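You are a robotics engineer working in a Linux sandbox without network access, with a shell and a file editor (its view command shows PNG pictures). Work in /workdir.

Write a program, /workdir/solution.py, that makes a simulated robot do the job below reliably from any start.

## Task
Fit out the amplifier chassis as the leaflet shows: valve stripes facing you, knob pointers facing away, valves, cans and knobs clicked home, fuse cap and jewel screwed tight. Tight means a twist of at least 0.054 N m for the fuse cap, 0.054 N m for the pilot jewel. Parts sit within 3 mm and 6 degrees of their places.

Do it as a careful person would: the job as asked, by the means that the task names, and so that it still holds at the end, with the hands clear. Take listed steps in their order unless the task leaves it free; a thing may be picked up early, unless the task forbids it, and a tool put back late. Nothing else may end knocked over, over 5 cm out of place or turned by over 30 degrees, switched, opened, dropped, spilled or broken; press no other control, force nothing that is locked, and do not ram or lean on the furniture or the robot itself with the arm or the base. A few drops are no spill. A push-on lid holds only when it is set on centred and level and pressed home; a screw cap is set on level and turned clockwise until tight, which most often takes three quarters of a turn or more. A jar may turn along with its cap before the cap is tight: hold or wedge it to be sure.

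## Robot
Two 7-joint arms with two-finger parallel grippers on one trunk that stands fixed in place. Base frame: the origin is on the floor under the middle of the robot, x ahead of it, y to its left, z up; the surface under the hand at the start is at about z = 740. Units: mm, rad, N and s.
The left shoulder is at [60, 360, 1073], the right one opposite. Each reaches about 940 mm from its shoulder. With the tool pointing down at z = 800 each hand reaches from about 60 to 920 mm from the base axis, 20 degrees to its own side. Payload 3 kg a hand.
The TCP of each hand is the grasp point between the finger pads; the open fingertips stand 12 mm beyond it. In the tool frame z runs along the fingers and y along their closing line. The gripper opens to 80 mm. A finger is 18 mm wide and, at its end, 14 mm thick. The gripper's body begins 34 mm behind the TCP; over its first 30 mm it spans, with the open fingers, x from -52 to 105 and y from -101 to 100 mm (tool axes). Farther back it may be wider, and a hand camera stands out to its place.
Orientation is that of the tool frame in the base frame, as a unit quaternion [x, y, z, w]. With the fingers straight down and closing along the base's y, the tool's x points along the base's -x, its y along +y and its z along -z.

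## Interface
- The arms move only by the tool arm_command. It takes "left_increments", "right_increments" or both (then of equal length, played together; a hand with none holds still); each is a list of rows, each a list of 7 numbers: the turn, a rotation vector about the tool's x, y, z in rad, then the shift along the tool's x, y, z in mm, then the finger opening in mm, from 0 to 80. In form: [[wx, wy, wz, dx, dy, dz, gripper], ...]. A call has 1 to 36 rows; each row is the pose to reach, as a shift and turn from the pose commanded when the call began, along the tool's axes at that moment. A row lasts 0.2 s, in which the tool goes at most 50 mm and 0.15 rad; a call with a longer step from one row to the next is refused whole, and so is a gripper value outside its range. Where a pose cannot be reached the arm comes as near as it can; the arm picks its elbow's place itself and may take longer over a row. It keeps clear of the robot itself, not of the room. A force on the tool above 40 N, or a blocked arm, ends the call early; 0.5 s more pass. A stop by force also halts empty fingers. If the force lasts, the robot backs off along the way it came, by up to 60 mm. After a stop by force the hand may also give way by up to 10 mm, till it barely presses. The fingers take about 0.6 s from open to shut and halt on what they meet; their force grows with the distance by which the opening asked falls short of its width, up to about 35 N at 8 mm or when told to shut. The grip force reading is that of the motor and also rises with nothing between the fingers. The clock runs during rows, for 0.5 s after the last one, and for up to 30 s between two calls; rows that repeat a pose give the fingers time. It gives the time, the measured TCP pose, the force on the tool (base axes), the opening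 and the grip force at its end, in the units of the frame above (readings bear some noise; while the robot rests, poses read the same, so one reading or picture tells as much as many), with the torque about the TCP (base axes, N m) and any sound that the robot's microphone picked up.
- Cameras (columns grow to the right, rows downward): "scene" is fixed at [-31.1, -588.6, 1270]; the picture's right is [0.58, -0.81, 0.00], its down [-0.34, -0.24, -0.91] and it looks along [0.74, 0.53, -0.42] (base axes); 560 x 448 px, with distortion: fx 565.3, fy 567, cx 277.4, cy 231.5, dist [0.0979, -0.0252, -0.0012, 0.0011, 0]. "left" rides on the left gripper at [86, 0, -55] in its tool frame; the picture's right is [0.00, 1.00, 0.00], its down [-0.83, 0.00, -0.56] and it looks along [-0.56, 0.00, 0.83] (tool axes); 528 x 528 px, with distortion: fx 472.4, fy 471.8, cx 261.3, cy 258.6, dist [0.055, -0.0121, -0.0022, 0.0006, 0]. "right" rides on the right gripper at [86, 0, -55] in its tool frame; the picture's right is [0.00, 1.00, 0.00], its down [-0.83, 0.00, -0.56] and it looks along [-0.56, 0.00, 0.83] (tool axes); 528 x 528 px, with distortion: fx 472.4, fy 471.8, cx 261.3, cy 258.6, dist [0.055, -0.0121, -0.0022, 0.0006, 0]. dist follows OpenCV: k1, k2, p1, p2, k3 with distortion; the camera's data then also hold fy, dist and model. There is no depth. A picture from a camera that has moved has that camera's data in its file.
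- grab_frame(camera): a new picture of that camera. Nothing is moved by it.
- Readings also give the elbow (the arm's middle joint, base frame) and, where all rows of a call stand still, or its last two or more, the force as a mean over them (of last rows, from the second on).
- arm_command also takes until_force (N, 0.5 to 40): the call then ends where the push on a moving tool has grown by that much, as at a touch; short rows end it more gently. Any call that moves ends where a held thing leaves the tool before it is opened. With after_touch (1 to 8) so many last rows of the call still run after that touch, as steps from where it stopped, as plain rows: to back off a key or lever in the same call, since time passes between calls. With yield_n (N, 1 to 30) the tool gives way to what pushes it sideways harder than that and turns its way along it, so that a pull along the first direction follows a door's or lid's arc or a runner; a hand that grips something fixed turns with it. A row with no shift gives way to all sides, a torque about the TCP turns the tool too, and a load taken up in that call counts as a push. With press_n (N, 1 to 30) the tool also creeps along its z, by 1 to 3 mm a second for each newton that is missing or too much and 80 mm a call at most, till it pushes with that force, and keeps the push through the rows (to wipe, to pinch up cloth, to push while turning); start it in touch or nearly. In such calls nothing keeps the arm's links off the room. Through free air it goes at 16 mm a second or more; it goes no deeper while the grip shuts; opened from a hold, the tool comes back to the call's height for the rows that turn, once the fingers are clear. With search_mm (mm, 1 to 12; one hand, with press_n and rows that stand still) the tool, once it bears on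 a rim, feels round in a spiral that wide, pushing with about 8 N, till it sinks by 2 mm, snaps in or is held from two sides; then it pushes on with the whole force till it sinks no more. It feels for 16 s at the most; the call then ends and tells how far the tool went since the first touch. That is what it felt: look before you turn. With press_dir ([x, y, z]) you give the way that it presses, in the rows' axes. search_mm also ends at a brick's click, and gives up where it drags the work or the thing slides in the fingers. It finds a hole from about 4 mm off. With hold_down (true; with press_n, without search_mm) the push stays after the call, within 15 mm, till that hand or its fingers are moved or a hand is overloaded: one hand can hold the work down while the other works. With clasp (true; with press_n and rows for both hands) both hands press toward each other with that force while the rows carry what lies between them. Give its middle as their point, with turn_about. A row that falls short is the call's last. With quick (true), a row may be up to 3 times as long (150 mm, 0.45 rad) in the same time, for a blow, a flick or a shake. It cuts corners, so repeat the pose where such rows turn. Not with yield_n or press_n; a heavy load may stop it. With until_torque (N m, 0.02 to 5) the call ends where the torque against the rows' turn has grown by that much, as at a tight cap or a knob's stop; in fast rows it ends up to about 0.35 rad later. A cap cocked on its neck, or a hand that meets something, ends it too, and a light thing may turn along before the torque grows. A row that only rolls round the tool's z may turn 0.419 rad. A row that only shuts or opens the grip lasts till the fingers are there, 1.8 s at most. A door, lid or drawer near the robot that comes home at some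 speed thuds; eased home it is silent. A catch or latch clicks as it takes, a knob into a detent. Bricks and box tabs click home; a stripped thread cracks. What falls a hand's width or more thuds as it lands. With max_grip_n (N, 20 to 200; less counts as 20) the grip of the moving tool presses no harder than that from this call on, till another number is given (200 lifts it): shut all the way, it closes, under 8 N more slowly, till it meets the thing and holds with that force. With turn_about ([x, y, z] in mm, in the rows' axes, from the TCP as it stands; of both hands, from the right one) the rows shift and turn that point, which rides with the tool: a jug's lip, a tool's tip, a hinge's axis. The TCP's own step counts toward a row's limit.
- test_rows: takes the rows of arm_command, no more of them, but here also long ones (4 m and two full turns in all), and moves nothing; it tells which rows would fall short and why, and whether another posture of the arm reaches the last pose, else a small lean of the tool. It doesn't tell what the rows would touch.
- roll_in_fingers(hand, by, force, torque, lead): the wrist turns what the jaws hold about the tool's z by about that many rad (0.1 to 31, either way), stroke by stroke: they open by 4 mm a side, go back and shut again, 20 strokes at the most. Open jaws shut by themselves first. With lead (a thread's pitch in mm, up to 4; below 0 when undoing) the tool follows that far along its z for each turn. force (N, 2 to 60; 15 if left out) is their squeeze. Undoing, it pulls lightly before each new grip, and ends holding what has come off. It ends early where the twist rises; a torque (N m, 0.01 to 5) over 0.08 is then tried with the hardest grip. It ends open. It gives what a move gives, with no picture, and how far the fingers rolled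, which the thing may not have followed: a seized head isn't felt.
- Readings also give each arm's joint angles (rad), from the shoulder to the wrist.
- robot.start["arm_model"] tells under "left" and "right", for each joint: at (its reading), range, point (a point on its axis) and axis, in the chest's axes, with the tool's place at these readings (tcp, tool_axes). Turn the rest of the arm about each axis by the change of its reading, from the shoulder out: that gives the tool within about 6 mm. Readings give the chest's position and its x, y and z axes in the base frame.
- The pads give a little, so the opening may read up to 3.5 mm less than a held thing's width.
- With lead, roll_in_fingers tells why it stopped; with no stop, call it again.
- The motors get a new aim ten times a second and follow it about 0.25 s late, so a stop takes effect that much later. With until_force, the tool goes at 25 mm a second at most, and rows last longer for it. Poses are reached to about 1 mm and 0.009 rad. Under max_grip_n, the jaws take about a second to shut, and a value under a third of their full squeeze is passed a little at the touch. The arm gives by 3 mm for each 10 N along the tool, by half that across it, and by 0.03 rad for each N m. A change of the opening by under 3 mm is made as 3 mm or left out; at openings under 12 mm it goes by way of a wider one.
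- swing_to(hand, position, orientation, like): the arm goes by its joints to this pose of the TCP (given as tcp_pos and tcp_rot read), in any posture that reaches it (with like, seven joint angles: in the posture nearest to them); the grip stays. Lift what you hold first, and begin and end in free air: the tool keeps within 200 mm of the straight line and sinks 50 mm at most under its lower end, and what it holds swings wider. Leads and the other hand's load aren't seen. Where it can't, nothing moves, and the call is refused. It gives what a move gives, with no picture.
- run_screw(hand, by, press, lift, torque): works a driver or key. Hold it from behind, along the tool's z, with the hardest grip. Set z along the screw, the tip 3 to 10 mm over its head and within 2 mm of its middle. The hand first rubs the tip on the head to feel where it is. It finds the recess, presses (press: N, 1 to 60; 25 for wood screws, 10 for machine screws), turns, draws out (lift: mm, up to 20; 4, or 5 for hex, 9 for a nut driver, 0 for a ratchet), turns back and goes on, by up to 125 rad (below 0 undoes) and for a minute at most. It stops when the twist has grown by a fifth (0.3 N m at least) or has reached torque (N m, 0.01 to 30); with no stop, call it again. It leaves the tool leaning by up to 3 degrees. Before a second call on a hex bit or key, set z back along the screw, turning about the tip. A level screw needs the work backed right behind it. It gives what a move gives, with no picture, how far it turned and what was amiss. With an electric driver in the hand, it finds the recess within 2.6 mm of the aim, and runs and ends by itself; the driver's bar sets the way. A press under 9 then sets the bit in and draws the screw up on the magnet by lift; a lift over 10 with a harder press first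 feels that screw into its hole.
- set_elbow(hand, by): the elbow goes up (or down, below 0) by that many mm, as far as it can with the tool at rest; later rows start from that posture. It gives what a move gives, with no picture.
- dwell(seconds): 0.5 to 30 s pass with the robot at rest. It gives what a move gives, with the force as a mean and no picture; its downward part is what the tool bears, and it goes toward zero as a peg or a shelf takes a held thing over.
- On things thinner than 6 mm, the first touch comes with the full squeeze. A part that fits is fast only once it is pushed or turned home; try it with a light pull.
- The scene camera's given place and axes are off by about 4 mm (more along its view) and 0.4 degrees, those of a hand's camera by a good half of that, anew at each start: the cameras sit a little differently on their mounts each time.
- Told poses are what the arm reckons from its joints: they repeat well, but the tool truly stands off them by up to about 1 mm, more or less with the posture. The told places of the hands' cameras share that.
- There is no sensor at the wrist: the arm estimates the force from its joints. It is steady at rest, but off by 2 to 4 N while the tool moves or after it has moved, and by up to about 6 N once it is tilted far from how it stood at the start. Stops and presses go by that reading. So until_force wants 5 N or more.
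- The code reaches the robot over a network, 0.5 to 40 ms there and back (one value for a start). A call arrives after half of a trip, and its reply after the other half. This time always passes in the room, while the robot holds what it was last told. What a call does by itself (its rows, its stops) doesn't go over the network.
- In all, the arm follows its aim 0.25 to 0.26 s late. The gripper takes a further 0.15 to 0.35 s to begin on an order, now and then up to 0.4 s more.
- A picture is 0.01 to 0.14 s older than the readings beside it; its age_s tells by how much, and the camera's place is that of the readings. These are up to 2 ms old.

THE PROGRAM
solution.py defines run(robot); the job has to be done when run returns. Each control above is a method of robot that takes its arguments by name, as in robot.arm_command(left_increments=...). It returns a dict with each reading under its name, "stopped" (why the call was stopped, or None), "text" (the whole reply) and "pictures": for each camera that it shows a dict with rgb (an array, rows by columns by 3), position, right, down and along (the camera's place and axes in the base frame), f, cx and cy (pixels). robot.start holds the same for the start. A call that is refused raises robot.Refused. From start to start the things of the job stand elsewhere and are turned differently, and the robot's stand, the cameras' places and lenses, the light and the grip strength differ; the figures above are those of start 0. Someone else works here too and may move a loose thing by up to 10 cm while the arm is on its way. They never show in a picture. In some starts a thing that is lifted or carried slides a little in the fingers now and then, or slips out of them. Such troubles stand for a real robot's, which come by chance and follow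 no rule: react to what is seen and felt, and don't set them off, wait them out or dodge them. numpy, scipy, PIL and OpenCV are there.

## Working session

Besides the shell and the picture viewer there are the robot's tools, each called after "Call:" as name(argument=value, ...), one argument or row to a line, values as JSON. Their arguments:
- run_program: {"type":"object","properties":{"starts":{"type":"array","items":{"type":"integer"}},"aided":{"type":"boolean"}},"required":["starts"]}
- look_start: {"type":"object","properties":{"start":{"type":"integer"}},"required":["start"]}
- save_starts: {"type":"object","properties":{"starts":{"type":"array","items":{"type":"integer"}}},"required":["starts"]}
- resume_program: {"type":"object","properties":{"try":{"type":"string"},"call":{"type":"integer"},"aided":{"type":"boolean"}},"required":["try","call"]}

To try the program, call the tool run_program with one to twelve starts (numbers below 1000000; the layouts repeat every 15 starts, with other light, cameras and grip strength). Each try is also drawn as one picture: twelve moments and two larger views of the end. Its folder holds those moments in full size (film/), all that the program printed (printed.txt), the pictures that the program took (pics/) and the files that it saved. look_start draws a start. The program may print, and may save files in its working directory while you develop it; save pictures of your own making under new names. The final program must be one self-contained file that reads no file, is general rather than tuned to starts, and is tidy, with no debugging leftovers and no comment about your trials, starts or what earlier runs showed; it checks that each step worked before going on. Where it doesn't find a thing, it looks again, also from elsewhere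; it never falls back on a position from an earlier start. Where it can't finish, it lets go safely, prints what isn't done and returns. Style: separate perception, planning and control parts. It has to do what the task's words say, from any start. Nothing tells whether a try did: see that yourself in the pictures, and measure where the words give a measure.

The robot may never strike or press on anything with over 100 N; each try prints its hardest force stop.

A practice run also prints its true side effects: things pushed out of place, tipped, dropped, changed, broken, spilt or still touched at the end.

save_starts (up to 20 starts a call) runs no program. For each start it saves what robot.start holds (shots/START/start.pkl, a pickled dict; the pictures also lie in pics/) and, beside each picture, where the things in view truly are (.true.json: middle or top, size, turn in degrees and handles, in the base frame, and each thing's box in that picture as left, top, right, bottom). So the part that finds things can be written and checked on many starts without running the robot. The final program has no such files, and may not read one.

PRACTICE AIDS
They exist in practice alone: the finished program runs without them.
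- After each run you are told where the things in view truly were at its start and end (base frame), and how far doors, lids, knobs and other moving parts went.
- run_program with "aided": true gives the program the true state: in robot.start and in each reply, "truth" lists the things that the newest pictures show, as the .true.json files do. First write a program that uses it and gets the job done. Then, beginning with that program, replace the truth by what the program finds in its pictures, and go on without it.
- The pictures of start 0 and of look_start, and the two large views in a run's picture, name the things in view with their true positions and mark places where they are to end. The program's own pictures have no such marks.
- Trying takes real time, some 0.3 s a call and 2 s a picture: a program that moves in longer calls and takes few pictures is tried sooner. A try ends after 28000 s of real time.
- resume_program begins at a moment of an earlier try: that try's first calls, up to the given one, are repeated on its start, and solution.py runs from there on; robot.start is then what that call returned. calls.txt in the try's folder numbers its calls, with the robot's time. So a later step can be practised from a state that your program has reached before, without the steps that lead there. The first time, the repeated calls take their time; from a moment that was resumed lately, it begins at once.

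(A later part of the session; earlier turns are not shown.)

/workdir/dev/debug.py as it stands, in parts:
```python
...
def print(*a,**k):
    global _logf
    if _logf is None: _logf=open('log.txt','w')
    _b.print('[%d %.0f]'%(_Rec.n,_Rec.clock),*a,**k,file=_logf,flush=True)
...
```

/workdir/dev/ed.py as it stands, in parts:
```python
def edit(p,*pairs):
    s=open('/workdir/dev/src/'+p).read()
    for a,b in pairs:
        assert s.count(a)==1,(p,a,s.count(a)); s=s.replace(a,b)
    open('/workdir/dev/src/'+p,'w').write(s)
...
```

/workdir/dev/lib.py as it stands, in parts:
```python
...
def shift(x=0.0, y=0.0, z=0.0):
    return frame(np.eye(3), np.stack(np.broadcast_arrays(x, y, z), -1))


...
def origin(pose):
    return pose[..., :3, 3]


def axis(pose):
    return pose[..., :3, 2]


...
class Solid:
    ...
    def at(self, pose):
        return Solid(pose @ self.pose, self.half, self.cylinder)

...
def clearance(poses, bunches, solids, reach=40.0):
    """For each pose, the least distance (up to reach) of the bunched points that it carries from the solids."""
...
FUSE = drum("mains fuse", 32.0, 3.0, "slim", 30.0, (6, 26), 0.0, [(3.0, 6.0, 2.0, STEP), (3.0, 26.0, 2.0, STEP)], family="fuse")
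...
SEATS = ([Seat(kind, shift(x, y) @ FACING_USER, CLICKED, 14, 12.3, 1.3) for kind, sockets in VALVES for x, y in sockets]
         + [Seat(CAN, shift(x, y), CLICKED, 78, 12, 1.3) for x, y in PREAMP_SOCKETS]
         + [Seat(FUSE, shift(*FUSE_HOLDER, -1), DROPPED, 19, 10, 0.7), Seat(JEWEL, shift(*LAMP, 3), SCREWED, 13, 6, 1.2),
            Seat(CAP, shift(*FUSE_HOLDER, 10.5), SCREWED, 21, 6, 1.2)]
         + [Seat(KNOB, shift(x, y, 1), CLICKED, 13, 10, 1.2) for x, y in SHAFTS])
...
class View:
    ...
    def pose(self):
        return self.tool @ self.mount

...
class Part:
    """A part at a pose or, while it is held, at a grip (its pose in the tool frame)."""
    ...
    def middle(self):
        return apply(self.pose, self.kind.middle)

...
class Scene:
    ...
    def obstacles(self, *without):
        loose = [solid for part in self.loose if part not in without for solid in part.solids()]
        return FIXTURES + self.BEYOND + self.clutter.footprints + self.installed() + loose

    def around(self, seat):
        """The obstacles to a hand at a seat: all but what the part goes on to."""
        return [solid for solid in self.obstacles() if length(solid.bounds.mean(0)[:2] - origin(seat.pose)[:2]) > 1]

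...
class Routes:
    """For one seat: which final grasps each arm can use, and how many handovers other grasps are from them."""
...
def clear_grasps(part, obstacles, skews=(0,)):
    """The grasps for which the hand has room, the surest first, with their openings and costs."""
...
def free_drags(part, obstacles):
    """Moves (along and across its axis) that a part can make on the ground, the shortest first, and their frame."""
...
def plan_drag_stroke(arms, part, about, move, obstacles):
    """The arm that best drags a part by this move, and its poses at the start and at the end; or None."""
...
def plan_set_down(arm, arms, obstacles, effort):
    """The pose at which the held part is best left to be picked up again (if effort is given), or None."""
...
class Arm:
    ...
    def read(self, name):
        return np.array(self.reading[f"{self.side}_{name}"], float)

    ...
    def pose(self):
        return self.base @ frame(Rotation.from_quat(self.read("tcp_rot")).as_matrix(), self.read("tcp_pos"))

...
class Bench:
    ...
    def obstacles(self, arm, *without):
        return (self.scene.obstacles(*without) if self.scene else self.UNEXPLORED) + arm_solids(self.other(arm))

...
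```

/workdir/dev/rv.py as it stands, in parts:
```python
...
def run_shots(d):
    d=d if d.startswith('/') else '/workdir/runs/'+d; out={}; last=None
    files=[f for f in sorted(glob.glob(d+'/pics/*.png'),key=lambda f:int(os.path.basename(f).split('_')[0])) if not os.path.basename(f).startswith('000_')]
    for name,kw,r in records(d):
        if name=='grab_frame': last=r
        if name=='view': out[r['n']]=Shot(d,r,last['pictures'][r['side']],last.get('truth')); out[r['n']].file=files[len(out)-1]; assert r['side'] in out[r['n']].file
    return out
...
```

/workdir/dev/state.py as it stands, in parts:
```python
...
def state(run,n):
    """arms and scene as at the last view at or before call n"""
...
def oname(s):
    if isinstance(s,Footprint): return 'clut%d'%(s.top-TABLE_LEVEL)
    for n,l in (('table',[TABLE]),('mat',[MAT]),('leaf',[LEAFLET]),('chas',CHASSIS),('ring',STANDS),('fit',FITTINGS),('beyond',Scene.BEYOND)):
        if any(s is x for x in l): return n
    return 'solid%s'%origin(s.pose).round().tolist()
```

```bash
cd /workdir/dev; cat src/42_grasps.py src/44_moves.py
```

```text
# =============================================================================
# Planning: grasps
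# =============================================================================

STANDOFF = 50.0
PLAY = 12.0             # by how much the jaws are wider than a part when they come or go


def hand_room(tools, opening, obstacles, enough=12.0, floor=0.0):
    """Clearance of a hand at tool poses, its body needing more than its fingers; exact only above the floor."""
    room = clearance(tools, finger_points(round(opening)), obstacles, enough)
    left = room > floor
    room[left] = np.minimum(room[left], clearance(tools[left], HAND_POINTS, obstacles, enough + 1) - 1)
    return room


def approach_room(tools, opening, obstacles, enough=12.0, floor=0.0):
    """Clearance of a hand on its straight way in to tool poses."""
    room = np.full(len(tools), enough)
    for back in (0, 10, 22, 36, STANDOFF):
        left = room > floor
        room[left] = np.minimum(room[left], hand_room(tools[left] @ shift(z=-back), opening, obstacles, enough, floor))
    return room


def outside_hand(kind, grasps):
    return grasps[clearance(grasps, HAND_POINTS, kind.body) > 4]


@cache
def final_grasps(kind):
    """Grasps in which a part can be fitted, and the hand's camera sees its mark."""
    if kind is KNOB:
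        return grasp_poses(*grid([kind.crown], (0, -12, 12, -20), np.arange(0, 360, 15)))
    rolls = (0, -12, 12, -25, 25, -38, 38) if kind in MARKED else np.arange(0, 360, 30)
    grasps = grasp_poses(*grid([kind.crown], [0], rolls))
    return np.r_[grasps, upended(kind, np.eye(4)) @ grasps] if kind is FUSE else grasps


def is_final(kind, grasp):
    """Whether a grasp is near enough to a final one."""
    station = apply(grasp, Z * PAD_MIDDLE)[2] - kind.crown
    pitch, roll = np.degrees(np.arctan2([-grasp[2, 0], grasp[0, 1]], [-grasp[2, 2], -grasp[1, 1]]))
    return -12 < station < 8 and (-26 if kind is KNOB else -15) < pitch < 16 and (kind.family != "valve" or abs(roll) < 50)


def plan_seating(arm, seat, grip, obstacles, floor=0.5):
    """The tool pose that best puts a part so gripped on its seat, and how far it can be screwed from there; or None."""
    yaws = np.zeros(1) if seat.kind in MARKED else np.arange(360.0, 0.0, -5.0)
    tools = seat.pose @ turn(Z, yaws) @ inverse(grip)
    room = hand_room(tools, seat.kind.width + (PLAY if seat.fastening == SCREWED else 8), obstacles, 8)
    if room.max() < floor or not is_final(seat.kind, inverse(grip)):
        return None
    joints, strain = postures(arm, tools, obstacles, shift(z=seat.entry + 25) @ tools)
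    costs = np.where(room > floor, strain + 5 / np.maximum(room, floor), np.inf)
    for stroke in (120, 90, 60, 30) if seat.fastening == SCREWED else (0,):
        window = (np.arange(len(yaws))[:, None] + np.arange(stroke // 5 + 1)) % len(yaws)
        smooth = abs(np.diff(joints[window], axis=1)).max((1, 2), initial=0) < 0.5
        worst = np.where(smooth, costs[window].max(1), np.inf)
        if worst.min() < (4 if stroke > 30 else np.inf):
            return tools[worst.argmin()], stroke
    return None


def share_part(kind, held, visits):
    """Clearance between a hand that holds a part and then leaves, and another that comes to each of some grasps."""
    opening = kind.width + PLAY
    room = approach_room(visits, opening, hand_solids(held, opening), floor=2)
    for back in (20, STANDOFF):
        left = room > 2
        room[left] = np.minimum(room[left], hand_room(visits[left], opening, hand_solids(held @ shift(z=-back), opening), floor=2))
    return room


@cache
def relay_grasps(kind):
    """Grasps in which a long part is passed on (the final ones first), and which pairs of them go together."""
    rolls, foot = np.arange(0, 360, 45), kind.waists[0]
    others = [grasp_poses(*grid([kind.crown], (0, -90), rolls)), grasp_poses(*grid([foot], (90, 135, 180), rolls))]
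    grasps = np.concatenate([final_grasps(kind), outside_hand(kind, np.concatenate(others))])
    return grasps, np.array([share_part(kind, grasp, grasps) > 3 for grasp in grasps])


def upright_attitudes(kind, grasp):
    """Tilts and poses in which a hand can leave a part on the ground so that it comes to stand."""
    righting = unit(np.cross(axis(grasp), -Z))
    for tilt in (0, 10, 20) if kind.family == "small" else (0,):
        tilted = turn(righting, tilt)
        tilted = shift(z=-kind.lowest_line(tilted)[:, 2].min()) @ tilted
        if angle_between(axis(tilted @ grasp), -Z) < 58 and apply(tilted @ grasp, hand_points(kind.width + PLAY))[..., 2].min() > 1:
            yield tilt, tilted


def lying_attitudes(kind, grasp):
    """Tilts and poses in which a hand can lay a part down, if need be with one end raised."""
    lying = inverse(frame_along((0.3 * grasp[:3, 0] - axis(grasp)) * [1, 1, 0], Z, kind.middle))
    for tilt in (0, 12, 24):
        tilted = turn(Y, tilt * np.sign(axis(grasp)[2])) @ lying
        tilted = shift(z=-kind.lowest_line(tilted)[:, 2].min()) @ tilted
        if apply(tilted @ grasp, HAND_POINTS)[..., 2].min() > 3:
            yield tilt, tilted


class Routes:
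    """For one seat: which final grasps each arm can use, and how many handovers other grasps are from them."""

    def __init__(self, arms, seat, obstacles):
        self.kind, finals = seat.kind, final_grasps(seat.kind)
        tried = finals if seat.kind in MARKED else finals[:1]
        self.usable = {arm.side: np.resize([bool(plan_seating(arm, seat, inverse(grasp), obstacles, 2)) for grasp in tried], len(finals))
                       for arm in arms}
        self.by_hand = seat.kind.family != "small"
        if self.by_hand:
            self.grasps, pairs = relay_grasps(seat.kind)
            self.steps = {side: np.r_[np.where(usable, 0.0, np.inf), np.full(len(self.grasps) - len(finals), np.inf)]
                          for side, usable in self.usable.items()}
            for side, other in [("left", "right"), ("right", "left")] * 3:
                self.steps[side] = np.minimum(self.steps[side], 1 + np.where(pairs, self.steps[other], np.inf).min(1))

    def visits(self, guest, held):
        """Grasps for the guest to take over a held part, the best first, and the handovers that they cost."""
        room = share_part(self.kind, held, self.grasps)
        cost = np.where(room > 3, 1 + self.steps[guest.side] + 1 / np.maximum(room, 3), np.inf) + np.arange(len(room)) / 1000
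        order = np.argsort(cost)[:np.isfinite(cost).sum()]
        return self.grasps[order], cost[order]

    def effort(self, arm, guest, part, grasp):
        """Roughly how many changes of grip lie between picking a part in this grasp and fitting it."""
        known, askew = part.marked or self.kind not in MARKED, gap(final_grasps(self.kind), grasp)[1]
        if known and is_final(self.kind, grasp) and self.usable[arm.side][askew.argmin()]:
            return askew.min() / 20
        if not self.by_hand:
            changes = [first + tilt / 20 for first, attitudes in ((1.5, upright_attitudes), (4, lying_attitudes))
                       for tilt, _ in itertools.islice(attitudes(self.kind, grasp), 1)]
            return min(changes, default=9)
        guesses = [0] if known else (0, 50, -50)
        return np.mean([min(self.visits(guest, turn(Z, -guess) @ grasp)[1].min(initial=9), 9) for guess in guesses])


def pick_grasps(part, skews):
    """Grasps from above for a part as it lies or stands, and how much less sure each is than the best.

    Jaws that come skewed turn the part square to themselves as they shut."""
    kind = part.kind
    up = inverse(part.pose)[:3, :3] @ Z
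    facing_up = np.degrees(np.arctan2(up[1], up[0]))
    if kind.family == "small":
        pitches, backs = (12, 20, 28, 36, 44, 52, 62, 75, 90, 105, 120), (0, 2.5, 5.5)
    else:
        pitches, backs = (30, 45, 60, 75, 90, 105, 120, 135), (0, 3, 6.7 if kind is FUSE else 5.5)
    if stands(part.pose):
        rolls = np.arange(0, 360, 30 if kind in (CAP, JEWEL) else 15)
        stations, pitches = [kind.crown, kind.crown + 5, *[w for w in kind.waists if w > 40]], [0, *pitches[:6]]
    else:
        rolls, stations = facing_up + np.arange(-40, 41, 10), kind.waists
    station, pitch, roll, back, skew, mirrored = grid(stations, pitches, rolls, backs, skews, (0, 1))
    grasps = grasp_poses(station, pitch * (1 - 2 * mirrored), roll + 180 * mirrored) @ shift(z=-back) @ turn(Z, skew)
    if on_its_head(part.pose):
        grasps = upended(kind, np.eye(4)) @ grasps
    lean = angle_between(axis(part.pose @ grasps), -Z)
    sideways = np.degrees(np.arcsin(np.clip(abs((part.pose @ grasps)[:, 2, 1]), 0, 1)))
    overhang = np.maximum(abs(station - kind.length / 2) - (kind.length / 2 - 14), 0) * (kind.length > 60)
    doubt = back / 3.5 + abs(skew) / 8 + (lean / 50) ** 2 + sideways / 25 + overhang / 6 + 0.8 * (stands(part.pose) & (station > kind.crown))
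    keep = (lean < 62) & ~((pitch == 0) & (mirrored == 1)) & ~(stands(part.pose) & (station + back > kind.crown + 6.5))
    keep[keep] = clearance(grasps[keep], HAND_POINTS, kind.body) > 4
    return grasps[keep], doubt[keep]


@dataclass
class Pick:
    arm: object
    part: Part
    grasp: np.ndarray
    opening: float
    cost: float
    effort: float


def clear_grasps(part, obstacles, skews=(0,)):
    """The grasps for which the hand has room, the surest first, with their openings and costs."""
    grasps, doubt = pick_grasps(part, skews)
    tools = part.pose @ grasps
    ground = [solid for solid in obstacles if solid in (TABLE, MAT)]
    others = [solid for solid in obstacles if solid not in ground and solid.distance(part.middle[None])[0] < 330]
    shuts = clearance(tools, finger_points(round(part.kind.width)), others + ground, 1) > 0
    costs, openings = np.full(len(grasps), np.inf), np.zeros(len(grasps))
    for play in (14, 9, 5):
        opening, left = part.kind.width + play, np.flatnonzero(shuts & (costs > doubt + 6 / (play / 2)))
        above = hand_room(tools[left], opening, ground, 4)
        left, above = left[above > 0.6], above[above > 0.6]
        room = np.minimum(approach_room(tools[left], opening, others, 7, 0.8), play / 2 - 11 * abs(grasps[left, 2, 1]))
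        cost = np.where(room > 0.8, doubt[left] + 6 / np.maximum(room, 0.8) + 1 / (above + 0.5), np.inf)
        better = cost < costs[left]
        costs[left[better]], openings[left[better]] = cost[better], opening
    order = np.argsort(costs)[:np.isfinite(costs).sum()]
    return grasps[order], openings[order], costs[order]


def plan_pick(arms, part, obstacles, effort):
    """The best way for either arm to pick a part up, or None."""
    found = clear_grasps(part, obstacles)
    if found[2].min(initial=np.inf) > 7 and not stands(part.pose):
        found = clear_grasps(part, obstacles, (0, -12, 12))
    grasps, openings, costs = (column[:250] for column in found)
    if not len(grasps):
        return None
    tools, best = part.pose @ grasps, None
    for arm, guest in (arms, arms[::-1]):
        total = costs + 0.6 * postures(arm, tools, obstacles, tools @ shift(z=-STANDOFF), shift(z=STANDOFF) @ tools)[1]
        for i in np.argsort(total)[:None if part.kind.family == "small" else 60]:
            if total[i] < (best.cost if best else np.inf):
                changes = effort(arm, guest, part, grasps[i])
                if best is None or total[i] + 1.2 * changes < best.cost:
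                    best = Pick(arm, part, grasps[i], openings[i], total[i] + 1.2 * changes, changes)
    return best


# =============================================================================
# Planning: lifting, dragging and setting down
# =============================================================================

def inset(points, level):
    """How far points lie inside the outline of what has its top at this level."""
    support = min(SUPPORTS, key=lambda solid: abs(origin(solid.pose)[2] + solid.half[2] - level))
    return (support.half[:2] - abs(points - origin(support.pose))[..., :2]).min(-1)


def plan_lift(arm, obstacles):
    """The way up for a part just taken: straight, but out from under what overhangs it and in from the table's edge."""
    part, (distances, headings, heights) = arm.part, grid((0, 20, 40, 70), np.arange(0, 360, 30), (7, 22))
    keep = ((distances > 0) | (headings == 0)) & ((heights > 20) | ~stands(part.pose) | (part.kind.family == "small"))
    asides, out = circle(distances[keep, None], headings[keep]), heights[keep, None] * Z
    corners = np.stack([0 * out, out, asides + out + 8 * Z, asides + 70 * Z], 1)
    ways = shift(*np.moveaxis(corners, -1, 0)) @ arm.pose
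    legs = blend(ways[:, 1:3, None], ways[:, 2:, None], np.linspace(0, 1, 7))
    room, overhead = (clearance(legs.reshape(-1, 4, 4), moving_points(arm), solids, 10).reshape(legs.shape[:3])
                      for solids in (obstacles, [LEAFLET]))
    squeeze = np.maximum(min(room[0, 0, 0] - 1, 4) - room.min((1, 2)), 0) + np.maximum(4 - overhead[:, 1].min(1), 0)
    brink = np.maximum(TABLE_EDGE + 100 - (part.middle + asides)[:, 0], 0)
    order = np.argsort(length(asides) / 25 + out[:, 2] / 50 + 3 * squeeze + brink / 10)
    return next((ways[i] for i in order if arm.chain.follow(np.concatenate([ways[i, :1], *legs[i]]), arm.joints) is not None), ways[0])


def free_drags(part, obstacles):
    """Moves (along and across its axis) that a part can make on the ground, the shortest first, and their frame."""
    about = frame_along(Z, axis(part.pose), part.middle)
    distances, level, moves = np.arange(0.0, 170.0, 4.0), ground_level(part.middle), []
    for direction in circle(1, np.add.outer((0, 180), (0, -7, 7, -15, 15, -30, 30, -60, 60, 90)).ravel()):
        steps = distances[:, None] * (about[:3, :3] @ direction)
        room = clearance(shift(*(steps + 2.5 * Z).T) @ part.pose, part.kind.points, obstacles, 5)
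        inside = inset(part.middle + steps, level)
        free = np.logical_and.accumulate((room > min(room[0], 0) - 1.5) & (inside > min(inside[0], 18) - 1))
        moves += [distances[i] * direction for i in (3, 5, 8, 11, 15, 20, 26, 33, 42) if free[i]]
    return sorted(moves, key=lambda move: length(move * [1, 1.6, 0])), about


def plan_drag(arms, part, obstacles):
    """How to drag a part with the shut fingers to where it can be picked: an arm and tool poses, or None.

    Across its axis the part rolls, and goes half as far as the fingers: so it is moved only a little at a time."""
    moves, about = free_drags(part, obstacles)
    best_cost, best = np.inf, None
    for move in moves:
        cost = length(move) / 25
        if cost > best_cost - 1.5:
            break
        cost += clear_grasps(Part(part.kind, shift(*about[:3, :3] @ move) @ part.pose), obstacles)[2].min(initial=np.inf)
        if cost < best_cost:
            whole = move * min(1, 13 / max(abs(move[1]), 1e-6))
            strokes = (plan_drag_stroke(arms, part, about, share * whole, obstacles) for share in (1, 0.6, 0.3) if share * length(whole) > 9)
            stroke = next(filter(None, strokes), None)
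            best_cost, best = (cost, stroke) if stroke else (best_cost, best)
    return best


def plan_drag_stroke(arms, part, about, move, obstacles):
    """The arm that best drags a part by this move, and its poses at the start and at the end; or None."""
    offset, yaw, lean = grid(np.array([0, -0.25, 0.25]) * part.kind.length, np.arange(0, 360, 15), (0, -20, 20))
    spots = apply(part.pose, part.kind.middle + offset[:, None] * Z) + Z * part.kind.width / 2 - about[:3, 1] * move[1] / 2
    starts = shift(*spots.T) @ turn(Z, yaw) @ turn(Y, lean) @ FLIP @ shift(z=-12)
    travel = about[:3, :3] @ (move * [1, 2, 0])
    room = np.min([hand_room(shift(*travel * done) @ starts, 0, obstacles) for done in np.linspace(0, 1, 5)], 0)
    cost = 12 / np.maximum(room, 0.1) + abs(offset) / 15 + abs(lean) / 20
    best_cost, best, starts, cost = np.inf, None, starts[room > 2], cost[room > 2]
    for arm in arms if len(starts) else ():
        total = cost + postures(arm, starts, obstacles, shift(z=STANDOFF) @ starts, shift(*travel) @ starts)[1]
        if total.min() < best_cost:
            best_cost, best = total.min(), (arm, starts[total.argmin()], shift(*travel) @ starts[total.argmin()])
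    return best


def resting_poses(part, obstacles):
    """Ways to leave the held part, the handiest first: upright if the grip allows it, lying, or with one end raised.

    Each is a stack of poses in the open, with their costs."""
    kind, tool = part.kind, inverse(part.grip)
    others = [solid for solid in obstacles if solid not in (TABLE, MAT)]
    spots = np.stack(grid(np.arange(-140, 221, 20), np.arange(-340, 341, 20), [MAT_LEVEL]), -1)
    spots = spots[cloud_clearance(spots[:, None] + 12 * Z, others, 50) > kind.width / 2 + 12]
    yaws = turn(Z, np.arange(0, 360, 30))

    def spread(attitude):
        poses = (shift(*spots.T)[:, None] @ yaws @ attitude).reshape(-1, 4, 4)
        room = np.minimum(clearance(poses, kind.points, others, 70), inset(apply(poses, [0 * Z, kind.length * Z]), MAT_LEVEL).min(1) + 5)
        return poses[room > 12], 40 / room[room > 12]

    for _, attitude in upright_attitudes(kind, tool):
        holders = holder_poses(kind)
        if len(holders):
            holders = holders[clearance(shift(z=18) @ holders, kind.points, obstacles) > 1]
            yield (holders[:, None] @ yaws).reshape(-1, 4, 4), np.zeros(len(yaws) * len(holders))
        else:
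            yield spread(attitude)
    for _, attitude in lying_attitudes(kind, tool):
        yield spread(attitude)


def plan_set_down(arm, arms, obstacles, effort):
    """The pose at which the held part is best left to be picked up again (if effort is given), or None."""
    part, others = arm.part, [solid for solid in obstacles if solid not in (TABLE, MAT)]
    for poses, costs in resting_poses(part, obstacles):
        tools = poses @ inverse(part.grip)
        clear = clearance(tools, HAND_POINTS, [TABLE, MAT], 6) > 3
        clear[clear] = clearance(tools[clear], finger_points(round(part.kind.width + PLAY)), [MAT], 2) > -4
        clear[clear] = approach_room(tools[clear], part.kind.width + PLAY, others, floor=5) > 5
        if clear.any():
            poses, tools = poses[clear], tools[clear]
            costs = costs[clear] + postures(arm, tools, obstacles, shift(z=STANDOFF) @ tools, tools @ shift(z=-STANDOFF))[1]
            if np.isfinite(costs).any():
                return best_to_pick(part, poses, costs, arms, obstacles, effort) if effort else poses[costs.argmin()]
    return None


def best_to_pick(part, poses, costs, arms, obstacles, effort):
    """Of some cheap and unlike poses for a part, the one from which it is best picked up again."""
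    best_cost, best = np.inf, None
    for _ in range(8):
        i = costs.argmin()
        if not np.isfinite(costs[i]) or best_cost < 4:
            break
        pick = plan_pick(arms, Part(part.kind, poses[i], marked=part.marked), obstacles, effort)
        total = pick.cost + 2 * pick.effort if pick else 50
        if total < best_cost:
            best_cost, best = total, poses[i]
        distances, angles = gap(poses[i], poses)
        costs = np.where((distances < 120) & (angles < 50), np.inf, costs)
    return best
```

```bash
cd /workdir/dev; cat state.py; cat > t_sd.py <<'E'
from state import *
import sys,time
b=state('016_start6',249); arm=[a for a in b.arms if a.part][0]; arm.part.marked=True
seat=SEATS[12]; obs=b.scene.obstacles(); ar=b.scene.around(seat)+[s.at(q.pose) for q in SEATS[:9] for s in q.kind.body]
routes=Routes(b.arms,seat,ar); print(routes.usable)
import lib
orig=lib.plan_pick
def pp(arms,part,*a):
    t=time.time(); p=orig(arms,part,*a); print(np.round(part.middle),np.round(axis(part.pose),2),p and (p.arm.side,round(p.cost,1),p.effort),round(time.time()-t,1)); return p
lib.plan_pick=pp
print(origin(plan_set_down(arm,b.arms,obs,routes.effort)))
E
OMP_NUM_THREADS=1 python3 t_sd.py
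```

```text
from rv import *
import types
def state(run,n):
    """arms and scene as at the last view at or before call n"""
    R=records('/workdir/runs/'+run); r=types.SimpleNamespace(start=R[0][2]); b=Bench(r); S=run_shots(run); k=0; last=None
    for name,kw,d in R[1:]:
        if 'refused' in d: continue
        k+=1
        if name=='arm_command':
            last=d
            for a in b.arms:
                if a.side+'_increments' in kw: a.jaws=kw[a.side+'_increments'][-1][6]
        if k==n: break
    s=S[max(m for m in S if m<=n)]
    for a in b.arms:
        own=S[max(m for m in S if m<=max(n,60) and S[m].side==a.side)]
        a.reading=last; a.reckon_from(inverse(own.base)); a.mount=own.mount; a.mat_tone=own.mat_tone
        for side,name,grip,pose in s.held:
            if side==a.side: a.part=Part(KN[name],a.pose@grip,grip,True)
    b.scene=Scene(); b.scene.loose=[Part(KN[k],p) for k,p in s.loose]; b.scene.fitted={SEATS[i]:Part(SEATS[i].kind,SEATS[i].pose) for i in s.fitted}
    return b
def oname(s):
    if isinstance(s,Footprint): return 'clut%d'%(s.top-TABLE_LEVEL)
    for n,l in (('table',[TABLE]),('mat',[MAT]),('leaf',[LEAFLET]),('chas',CHASSIS),('ring',STANDS),('fit',FITTINGS),('beyond',Scene.BEYOND)):
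        if any(s is x for x in l): return n
    return 'solid%s'%origin(s.pose).round().tolist()
{'right': array([False, False, False, False, False, False, False, False,  True, False, False, False, False, False, False, False, False, False, False, False, False, False, False, False, False,  True, False,
       False, False, False, False, False, False, False, False, False, False, False, False, False, False, False, False, False,  True,  True, False, False, False, False, False, False, False, False,
       False, False, False, False, False, False, False, False, False, False, False, False, False, False, False, False, False, False,  True,  True, False, False, False, False, False, False, False,
       False, False, False, False, False, False, False, False, False, False,  True,  True,  True,  True,  True]), 'left': array([False, False, False, False, False, False, False, False,  True, False, False, False, False, False, False, False, False, False, False, False, False, False, False, False, False,  True, False,
       False, False, False, False, False, False, False, False, False, False, False, False, False, False, False, False, False, False, False, False, False, False, False, False, False, False, False,
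       False, False,  True, False, False, False, False, False, False, False, False, False, False, False, False, False, False, False,  True,  True, False, False, False, False, False, False, False,
       False, False, False, False, False, False, False, False, False, False,  True,  True,  True, False,  True])}
[ -60. -280.  -42.] [0.5  0.87 0.  ] ('right', np.float64(6.1), 4.0) 0.2
[ -60. -280.  -42.] [-0.5   0.87  0.  ] ('right', np.float64(6.2), 4.0) 0.2
[ 220. -320.  -42.] [0.87 0.5  0.  ] ('right', np.float64(6.5), 4.0) 0.1
[ 220. -320.  -42.] [0. 1. 0.] ('right', np.float64(6.1), 4.0) 0.1
[ 100. -320.  -42.] [0.87 0.5  0.  ] ('right', np.float64(6.1), 4.0) 0.1
[ -60. -300.  -42.] [ 0.87 -0.5   0.  ] ('right', np.float64(6.3), 4.0) 0.1
[ 220. -320.  -42.] [ 0.87 -0.5   0.  ] ('right', np.float64(6.3), 4.0) 0.1
[ 220. -320.  -42.] [-0.87  0.5   0.  ] ('right', np.float64(6.3), 4.0) 0.1
[  92.21 -324.5   -41.85]
```

```bash
cd /workdir/dev; cat > e1.py <<'E'
from ed import *
edit('44_moves.py',("        costs = np.where((distances < 120) & (angles < 50), np.inf, costs)\n","        costs = costs + np.where(distances < 120, np.inf, 3.0) * (angles < 50).astype(float).clip(1e-99)\n"))
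E
python3 - <<'E'
import re
p='/workdir/dev/src/44_moves.py'; s=open(p).read()
s=s.replace("        costs = np.where((distances < 120) & (angles < 50), np.inf, costs)\n","        costs = np.where(angles < 50, costs + np.where(distances < 120, np.inf, 3), costs)\n")
s=s.replace("    for _ in range(8):\n        i = costs.argmin()","    for _ in range(12):\n        i = costs.argmin()")
open(p,'w').write(s)
E
python3 build.py lib; sed -i 's/; print(routes.usable)//' t_sd.py; OMP_NUM_THREADS=1 python3 t_sd.py; sed -n 70,90p src/36_marks.py; cat src/32_fit.py
```

```text
[ -60. -280.  -42.] [0.5  0.87 0.  ] ('right', np.float64(6.1), 4.0) 0.1
[ -60. -280.  -42.] [-0.5   0.87  0.  ] ('right', np.float64(6.2), 4.0) 0.1
[ 220. -320.  -42.] [ 1. -0.  0.] ('right', np.float64(6.2), 4.0) 0.1
[ -60. -280.  -42.] [ 0.5  -0.87  0.  ] ('right', np.float64(5.6), 2.0) 0.2
[ 220. -320.  -42.] [-1.  0.  0.] ('right', np.float64(6.2), 4.0) 0.1
[-140.  300.  -42.] [-0.5  -0.87  0.  ] ('right', np.float64(6.2), 2.0) 0.2
[ 220. -320.  -42.] [0.5  0.87 0.  ] ('right', np.float64(6.1), 4.0) 0.1
[ 220. -320.  -42.] [-0.5   0.87  0.  ] ('right', np.float64(6.2), 4.0) 0.1
[ 100. -340.  -42.] [ 1. -0.  0.] ('right', np.float64(6.3), 4.0) 0.1
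[ 220. -320.  -42.] [ 0.5  -0.87  0.  ] ('right', np.float64(6.2), 4.0) 0.1
[ -60. -320.  -42.] [-1.  0.  0.] ('left', np.float64(5.9), 2.0) 0.2
[ 100. -320.  -42.] [0.5  0.87 0.  ] ('right', np.float64(6.1), 4.0) 0.1
[ -64.5  -272.21  -41.85]
    LOG.append((merit.max(), merit.argmax(), facing))  #D
    if merit.max() < 0.2:
        return None, 0.0, examined
    return wrap(bar_direction(pose @ shift(z=KNOB.length), view, bump_middle(dark, merit.argmax(), 20))), facing, examined
LOG=[]  #D


PLAN_STEP, PLAN_CORNER, PLAN_SHAPE = 2.0, np.array([TABLE_EDGE, -640.0]), (270, 640)


class Footprint:
    """An obstacle given by its outline on the plan of the table, and one height for all of it."""

    def __init__(self, mask, top):
        self.field = (depth_inside(~mask) - depth_inside(mask)).astype(np.float32)
        outline = PLAN_CORNER + PLAN_STEP * np.argwhere(mask)
        self.top, self.bounds = top, np.array([[*outline.min(0) - 3, TABLE_LEVEL], [*outline.max(0) + 3, top]])

    def distance(self, points):
        beside = lookup(self.field, ((points[..., :2] - PLAN_CORNER) / PLAN_STEP)[..., ::-1]) - PLAN_STEP / 2
        above = points[..., 2] - self.top


# =============================================================================
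# Perception: fitting the shape of a part to pictures
# =============================================================================

def contour(kind, eye):
    """Edges of a part as seen from a point in its frame: points, tangents, weights and styles."""
    bearing, distance = np.degrees(np.arctan2(eye[1], eye[0])), np.hypot(eye[0], eye[1]) + 1e-6
    pieces = []
    for r0, s0, r1, s1, weight in kind.sides:
        count = max(int(np.hypot(r1 - r0, s1 - s0) / 2.2), 2)
        along = (np.arange(count) + 0.7) / (count + 0.4)
        radii, heights = r0 + along * (r1 - r0), s0 + along * (s1 - s0)
        cosine = (radii + (r0 - r1) / (s1 - s0) * (heights - eye[2])) / distance
        for side in (-1, 1):
            outward = circle(1, bearing + side * np.degrees(np.arccos(np.clip(cosine, -1, 1))))
            pieces.append((outward * radii[:, None] + Z * heights[:, None], unit(outward * (r1 - r0) + Z * (s1 - s0)),
                           weight * (abs(cosine) < 1), np.full(count, STEP)))
    for radius, height, weight, style in kind.rims:
        angles = np.linspace(-180, 180, max(int(radius * 2.6), 16), endpoint=False)
        near = abs(angles) < 80 if style else np.ones(len(angles))
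        pieces.append((circle(radius, bearing + angles) + Z * height, circle(1, bearing + angles + 90),
                       weight * near, np.full(len(angles), style)))
    points, tangents, weights, styles = (np.concatenate(column) for column in zip(*pieces))
    weights = weights * length(np.cross(tangents, unit(points - eye)))
    keep = weights > 0.1
    for solid in kind.opaque:
        keep &= ~solid.blocks(eye, points)
    return points[keep], tangents[keep], weights[keep], styles[keep]


class EdgeMatch:
    """For each edge point of a part, the contrast in one view along a line across it."""

    def __init__(self, kind, pose, view, span, grain, others):
        points, tangents, weights, styles = contour(kind, apply(inverse(pose), view.eye))
        shown = view.shows(apply(pose, points), others)
        self.view, self.points, self.expected = view, points[shown], weights[shown]
        self.scale = view.focal[0] / length(apply(pose, kind.middle) - view.eye)
        world = apply(pose, self.points)
        self.pixels = view.project(world)
        along = unit(view.project(world + tangents[shown] @ pose[:3, :3].T * 0.3) - self.pixels)
        self.normals = along[:, ::-1] * [1, -1]
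        width, reach = float(np.clip(grain * self.scale, 0.7, 3.0)), max(span * self.scale, 1.6)
        self.offsets = np.linspace(-reach, reach, 2 * int(np.clip(2 * reach / width, 6, 24)) + 1)
        self.contrast = self.measure(along, styles[shown], width)
        self.strength = self.contrast / (self.contrast + 0.12)
        self.found, self.weights = self.nearest_edges()

    def measure(self, along, styles, width):
        image = self.view.smooth(width * 0.8)
        centres = self.pixels[:, None] + self.offsets[:, None] * self.normals[:, None]

        def colours(across):
            spots = centres + across * self.normals[:, None]
            return (lookup(image, spots + along[:, None] * 0.6 * self.scale)
                    + lookup(image, spots - along[:, None] * 0.6 * self.scale)) / 2

        before, after = colours(-width), colours(width)
        level = (before + after).mean(-1) / 2 + 25
        hues = [np.diff(np.log(side + 12), axis=-1) * [1.7, 1.0] for side in (before, after)]
        contrast = np.hypot((after - before).mean(-1) / level, length(hues[1] - hues[0]))
        if styles.any():
            flank = max(1.6, 1.1 * self.scale)
            middle, sign = colours(0).mean(-1), styles[:, None]
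            rise = [sign * (middle - colours(side * flank).mean(-1)) for side in (-1, 1)]
            line = np.maximum(0.7 * np.minimum(*rise) + 0.3 * np.maximum(*rise), 0) * 1.6 / level
            contrast = np.where(sign != 0, line, contrast)
        return contrast

    def nearest_edges(self):
        """For each point the offset (pixels) of the likeliest edge, and how much it counts."""
        contrast, offsets = self.contrast, self.offsets
        peak = (contrast[:, 1:-1] >= contrast[:, :-2]) & (contrast[:, 1:-1] > contrast[:, 2:])
        merit = peak * self.strength[:, 1:-1] * np.exp(-1.2 * (offsets[1:-1] / offsets[-1]) ** 2)
        rows, best = np.arange(len(merit)), merit.argmax(1) + 1
        a, b, c = (contrast[rows, best + i] for i in (-1, 0, 1))
        fine = np.clip((a - c) / (2 * np.minimum(a - 2 * b + c, -1e-9)), -1, 1)
        weights = self.expected * self.strength[rows, best] * (merit.max(1, initial=0) > 0)
        return offsets[best] + fine * (offsets[1] - offsets[0]), weights

    def moved(self, poses):
        """How far (pixels) the edge points lie along their lines, for a pose or a stack."""
        return np.sum((self.view.project(apply(poses, self.points)) - self.pixels) * self.normals, -1)

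    def misfit(self, poses):
        """Distances (mm) of the edge points from their edges."""
        return (self.moved(poses) - self.found) / self.scale

    def votes(self, shifts):
        """How much edge the points meet when they move along their lines by rows of pixels."""
        ridges = self.strength - 0.6 * ndimage.uniform_filter1d(self.strength, 9, axis=1)
        columns = np.clip(np.round((shifts - self.offsets[0]) / (self.offsets[1] - self.offsets[0])), 0, len(self.offsets) - 1)
        return ridges[np.arange(len(ridges)), columns.astype(int)] @ self.expected


def match_edges(kind, pose, views, span, grain, others):
    matches = [EdgeMatch(kind, pose, view, span, grain, others) for view in views]
    return [match for match in matches if len(match.points) > 5]


def search_edges(kind, pose, views, about, ranges, others=()):
    """The pose, among those on a grid of shifts and turns in a frame, that meets the most edges."""
    steps = np.stack(grid(*ranges), -1)
    used = np.flatnonzero(np.ptp(steps, axis=0) > 0)
    probes = about @ nudge(np.eye(6)[used] * 0.1) @ inverse(about) @ pose
    matches = match_edges(kind, pose, views, 1.4 * abs(steps[:, :3]).max(), 0.9, others)
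    if not matches:
        return pose
    votes = sum(match.votes(steps[:, used] @ match.moved(probes) / 0.1) for match in matches)
    votes = votes * (1 - 0.04 * np.sum((steps[:, used] / abs(steps[:, used]).max(0)) ** 2, 1))
    return about @ nudge(steps[votes.argmax()]) @ inverse(about) @ pose


def near_to(pose, kind, spread, tilt):
    """A prior: the part's middle lies within spread (mm, for x, y, z) and its axis within tilt of a pose."""
    def misfit(poses):
        moved = (apply(poses, kind.middle) - apply(pose, kind.middle)) / spread
        return np.concatenate([moved, (axis(poses) - axis(pose)) / np.radians(tilt)], -1)
    return misfit


def fit_edges(kind, pose, views, prior, spans=(2.5, 1.4, 0.8), others=()):
    """The pose that lays a part's edges on those of the views, and how well they agree (0 to 1)."""
    centre = shift(*kind.middle)
    probes = centre @ nudge(np.r_[np.zeros((1, 6)), np.eye(6)[:5] * 0.05]) @ inverse(centre)
    for span in spans:
        matches = match_edges(kind, pose, views, span, span / 5, others)
        if not matches:
            return pose, 0.0
        tolerance = np.concatenate([np.full(len(m.points), max(span / 3.5, 0.5 / m.scale)) for m in matches])
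        weights = np.concatenate([m.weights for m in matches])
        for _ in range(4):
            errors = np.concatenate([m.misfit(pose @ probes) for m in matches], 1) / tolerance
            trust = weights / (1 + errors[0] ** 2) ** 2
            errors = np.c_[errors * np.sqrt(trust / 3), prior(pose @ probes)]
            slopes = (errors[1:] - errors[0]).T / 0.05
            step = np.linalg.solve(slopes.T @ slopes + 1e-3 * np.eye(5), -slopes.T @ errors[0])
            pose = pose @ centre @ nudge([*step, 0]) @ inverse(centre)
    agreement = sum(m.weights @ np.exp(-(m.misfit(pose) / max(0.6, 0.9 / m.scale)) ** 2) for m in matches)
    return pose, agreement / sum(m.expected.sum() for m in matches)


def held_at(grip):
    """The point of a part's axis that lies between the pads, in the part's frame."""
    return apply(inverse(grip), Z * PAD_MIDDLE) * Z


def squared(grip):
    """The nearest grip in which the part lies square to the pads and midway between them."""
    station = held_at(grip)
    return frame_along(axis(grip) * [1, 0, 1], grip[:3, 0], apply(grip, station) * [1, 0, 1]) @ shift(*-station)


def between_pads(kind, tool, grip):
    """A prior: the part lies near a grip and between the pads, square to them unless the grip is clearly skewed."""
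    loose, station, skewed = near_to(tool @ grip, kind, 4.0, 8.0), held_at(grip), abs(axis(grip)[1]) > 0.04
    skew, aside, askew = (axis(grip)[1], 1.5, 3.8) if skewed else (0.0, 0.3, 0.8)

    def misfit(poses):
        local = inverse(tool) @ poses
        return np.c_[loose(poses), apply(local, station)[:, 1] / aside, (axis(local)[:, 1] - skew) / np.radians(askew)]
    return misfit


def fit_near_grip(kind, tool, grip, views):
    """The grip in which views show a held part, within some mm of a guess, and the agreement.

    A single view tells the distance of a short piece poorly: that is kept as guessed, unless the part has clearly moved."""
    shifts, swings = np.linspace(-6, 6, 13), np.linspace(-9, 9, 11)
    pose = search_edges(kind, tool @ grip, views, tool @ shift(z=PAD_MIDDLE), (shifts, [0], shifts, [0], swings, [0]))
    held = between_pads(kind, tool, inverse(tool) @ pose)
    pose, agreement = fit_edges(kind, pose, views, held, (2.0, 1.2, 0.7))
    view, *further = views
    edges = contour(kind, apply(inverse(pose), view.eye))[0]
    edges = edges[view.shows(apply(pose, edges))]
    if further or len(edges) < 6:
        return inverse(tool) @ pose, agreement * bool(further)
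    sight, station = unit(apply(pose, edges.mean(0)) - view.eye), held_at(grip)
    moved = apply(pose, station) - apply(tool @ grip, station)
    seen_within, expected_within = 0.5 if np.ptp(edges[:, 2]) > 50 else 2.0, 0.8 + length(np.cross(moved, sight))
    pose = shift(*-sight * (moved @ sight) / (1 + (expected_within / seen_within) ** 2)) @ pose
    depth = apply(pose, station) @ sight

    def prior(poses):
        return np.c_[held(poses), (apply(poses, station) @ sight - depth) / 0.1]

    return inverse(tool) @ fit_edges(kind, pose, views, prior, (1.0, 0.6))[0], agreement


def swivelled(grip, swings, skews):
    """A grip turned about the pads' middle: in their plane by the swings, and out of it by the skews."""
    about = shift(z=PAD_MIDDLE)
    return about @ turn(Y, swings) @ turn(unit(np.cross(Y, axis(grip))), skews) @ inverse(about) @ grip


def fit_in_hand(kind, tool, grip, views):
    """The grip in which views show a held part, and the agreement.

    If the expected grip agrees poorly, those into which the part may have slid are tried: more of them with two views.
    With one view, a long part that agrees only fairly is also tried a little nearer, farther and askew."""
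    found, agreement = fit_near_grip(kind, tool, grip, views)
    poor, widest, skews = (0.45, 45, (-14, -7, 0, 7, 14)) if len(views) > 1 else (0.26, 30, [0])
    if agreement < poor:
        swing, slide, skew = grid(np.arange(-widest, widest + 1, 15), (-14, 0, 14), skews)
        guesses = swivelled(squared(grip), swing, skew) @ shift(z=slide)
        slid, better = max((fit_near_grip(kind, tool, guess, views) for guess in guesses), key=lambda fit: fit[1])
        if better > agreement + 0.1 / len(views) ** 1.5:
            found, agreement = slid, better
    if agreement < 0.55 and len(views) == 1 and kind.length > 60:
        depth, swing, skew = grid((-3.5, 0, 3.5), (-3, 0, 3), (-2.4, 0, 2.4))
        sight = unit(apply(found, kind.middle) - apply(inverse(tool), views[0].eye))
        guesses = shift(*np.outer(sight, depth)) @ swivelled(found, swing, skew)
        pose, better = max((fit_edges(kind, tool @ guess, views, between_pads(kind, tool, guess), (2.0, 1.2, 0.7))
                            for guess in guesses), key=lambda fit: fit[1])
        if better > agreement + 0.05:
            found, agreement = inverse(tool) @ pose, better
    return found, agreement


def track(kind, pose, view, others=()):
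    """The pose of a part in a new view, a few mm at most from the expected one, and the agreement."""
    shifts = np.linspace(-3, 3, 13)
    about = frame(view.pose[:3, :3], apply(pose, kind.middle))
    pose = search_edges(kind, pose, [view], about, (shifts, shifts, [0], [0], [0], [0]), others)
    return fit_edges(kind, pose, [view], near_to(pose, kind, 1.0, 1.5), (1.6, 1.0, 0.6), others)
```

```bash
cd /workdir/dev; for c in "0 202" "0 222" "9 189" "5 138" "5 178" "7 136" "7 148"; do set -- $c; grep "^\[$2 .*mine" ../runs/016_start$1/log.txt | cut -c1-140; done; cat > t_fd.py <<'E'
from state import *
import lib
for run,n in (('016_start0',202),('016_start9',189),('016_start5',138),('016_start7',136)):
    b=state(run,n); S=run_shots(run); s=S[min(m for m in S if m>n)]
    b.scene.loose=[Part(KN[k],p) for k,p in s.loose]
    part=[p for p in b.scene.loose if p.kind is FUSE][0]; obs=b.scene.obstacles(part)
    moves,about=free_drags(part,obs)
    ok=[m for m in moves if len(clear_grasps(Part(FUSE,shift(*about[:3,:3]@m)@part.pose),obs)[2])]
    print(run,part.middle.round(),axis(part.pose).round(2),len(moves),len(ok),[m[:2].round().tolist() for m in ok[:6]],'room',[(oname(o),round(float(clearance(shift(z=2.5)[None]@part.pose,FUSE.points,[o],9)[0]),1)) for o in obs if clearance(part.pose[None],FUSE.points,[o],9)[0]<8])
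    for m in ok[:3]:
        whole=m*min(1,13/max(abs(m[1]),1e-6)); print('  ',[bool(plan_drag_stroke(b.arms,part,about,sh*whole,obs)) for sh in (1,.6,.3)])
E
OMP_NUM_THREADS=1 python3 t_fd.py
```

```text
[202 400]    mine mains [   0.4 -254.7  -50.3] ax [0.48, -0.88, -0.0] mk ?140 | err [-0.1  0.4 -0. ] true yaw -152.0 tilt 90 my tilt 90
[222 481]    mine mains [   0.6 -254.7  -50.3] ax [0.47, -0.88, -0.0] mk ?119 | err [ 0.   0.4 -0.1] true yaw -152.0 tilt 90 my tilt 90
[189 389]    mine mains [  43.9 -244.   -49.4] ax [0.54, -0.84, 0.05] mk ?-56 | err [-1.2  0.9  0.6] true yaw -148.0 tilt 90 my tilt 87
[138 283]    mine mains [  44.8 -240.4  -50. ] ax [0.51, -0.86, 0.02] mk ?-61 | err [-0.2  0.6 -0.3] true yaw -149.0 tilt 90 my tilt 89
[178 408]    mine mains [  45.  -239.9  -50.1] ax [0.52, -0.85, 0.0] mk ?-130 | err [-0.   1.1 -0.4] true yaw -149.0 tilt 90 my tilt 90
[136 270]    mine mains [  12.5 -250.7  -45.8] ax [-0.0, -0.95, -0.3] mk ?90 | err [-0.1  1.2  4.8] true yaw 180.0 tilt 90 my tilt 107
[148 329]    mine mains [  12.6 -251.   -45.4] ax [0.02, -0.95, -0.31] mk ?90 | err [-0.   1.   5.2] true yaw 180.0 tilt 90 my tilt 108
016_start0 [   0. -255.  -50.] [ 0.48 -0.88 -0.  ] 92 0 [] room [('mat', 2.2)]
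016_start9 [  44. -244.  -49.] [ 0.54 -0.84  0.05] 69 39 [[12.0, 0.0], [12.0, -1.0], [12.0, 1.0], [12.0, 3.0], [10.0, 6.0], [6.0, 10.0]] room [('mat', 2.4), ('ring', 0.4)]
   [False, False, False]
   [False, False, False]
   [False, False, False]
016_start5 [  45. -240.  -50.] [ 0.51 -0.86  0.02] 78 33 [[17.0, 10.0], [32.0, 0.0], [32.0, -4.0], [32.0, 4.0], [31.0, 8.0], [28.0, 16.0]] room [('mat', 2.2), ('ring', 3.4)]
   [False, False, False]
   [False, False, False]
   [False, False, False]
016_start7 [  12. -251.  -46.] [-0.   -0.95 -0.3 ] 64 29 [[-20.0, 0.0], [-20.0, 2.0], [-20.0, -2.0], [-19.0, 5.0], [-19.0, -5.0], [-17.0, -10.0]] room [('mat', 2.1), ('ring', 7.5)]
   [False, False, False]
   [False, False, False]
   [False, False, False]
```

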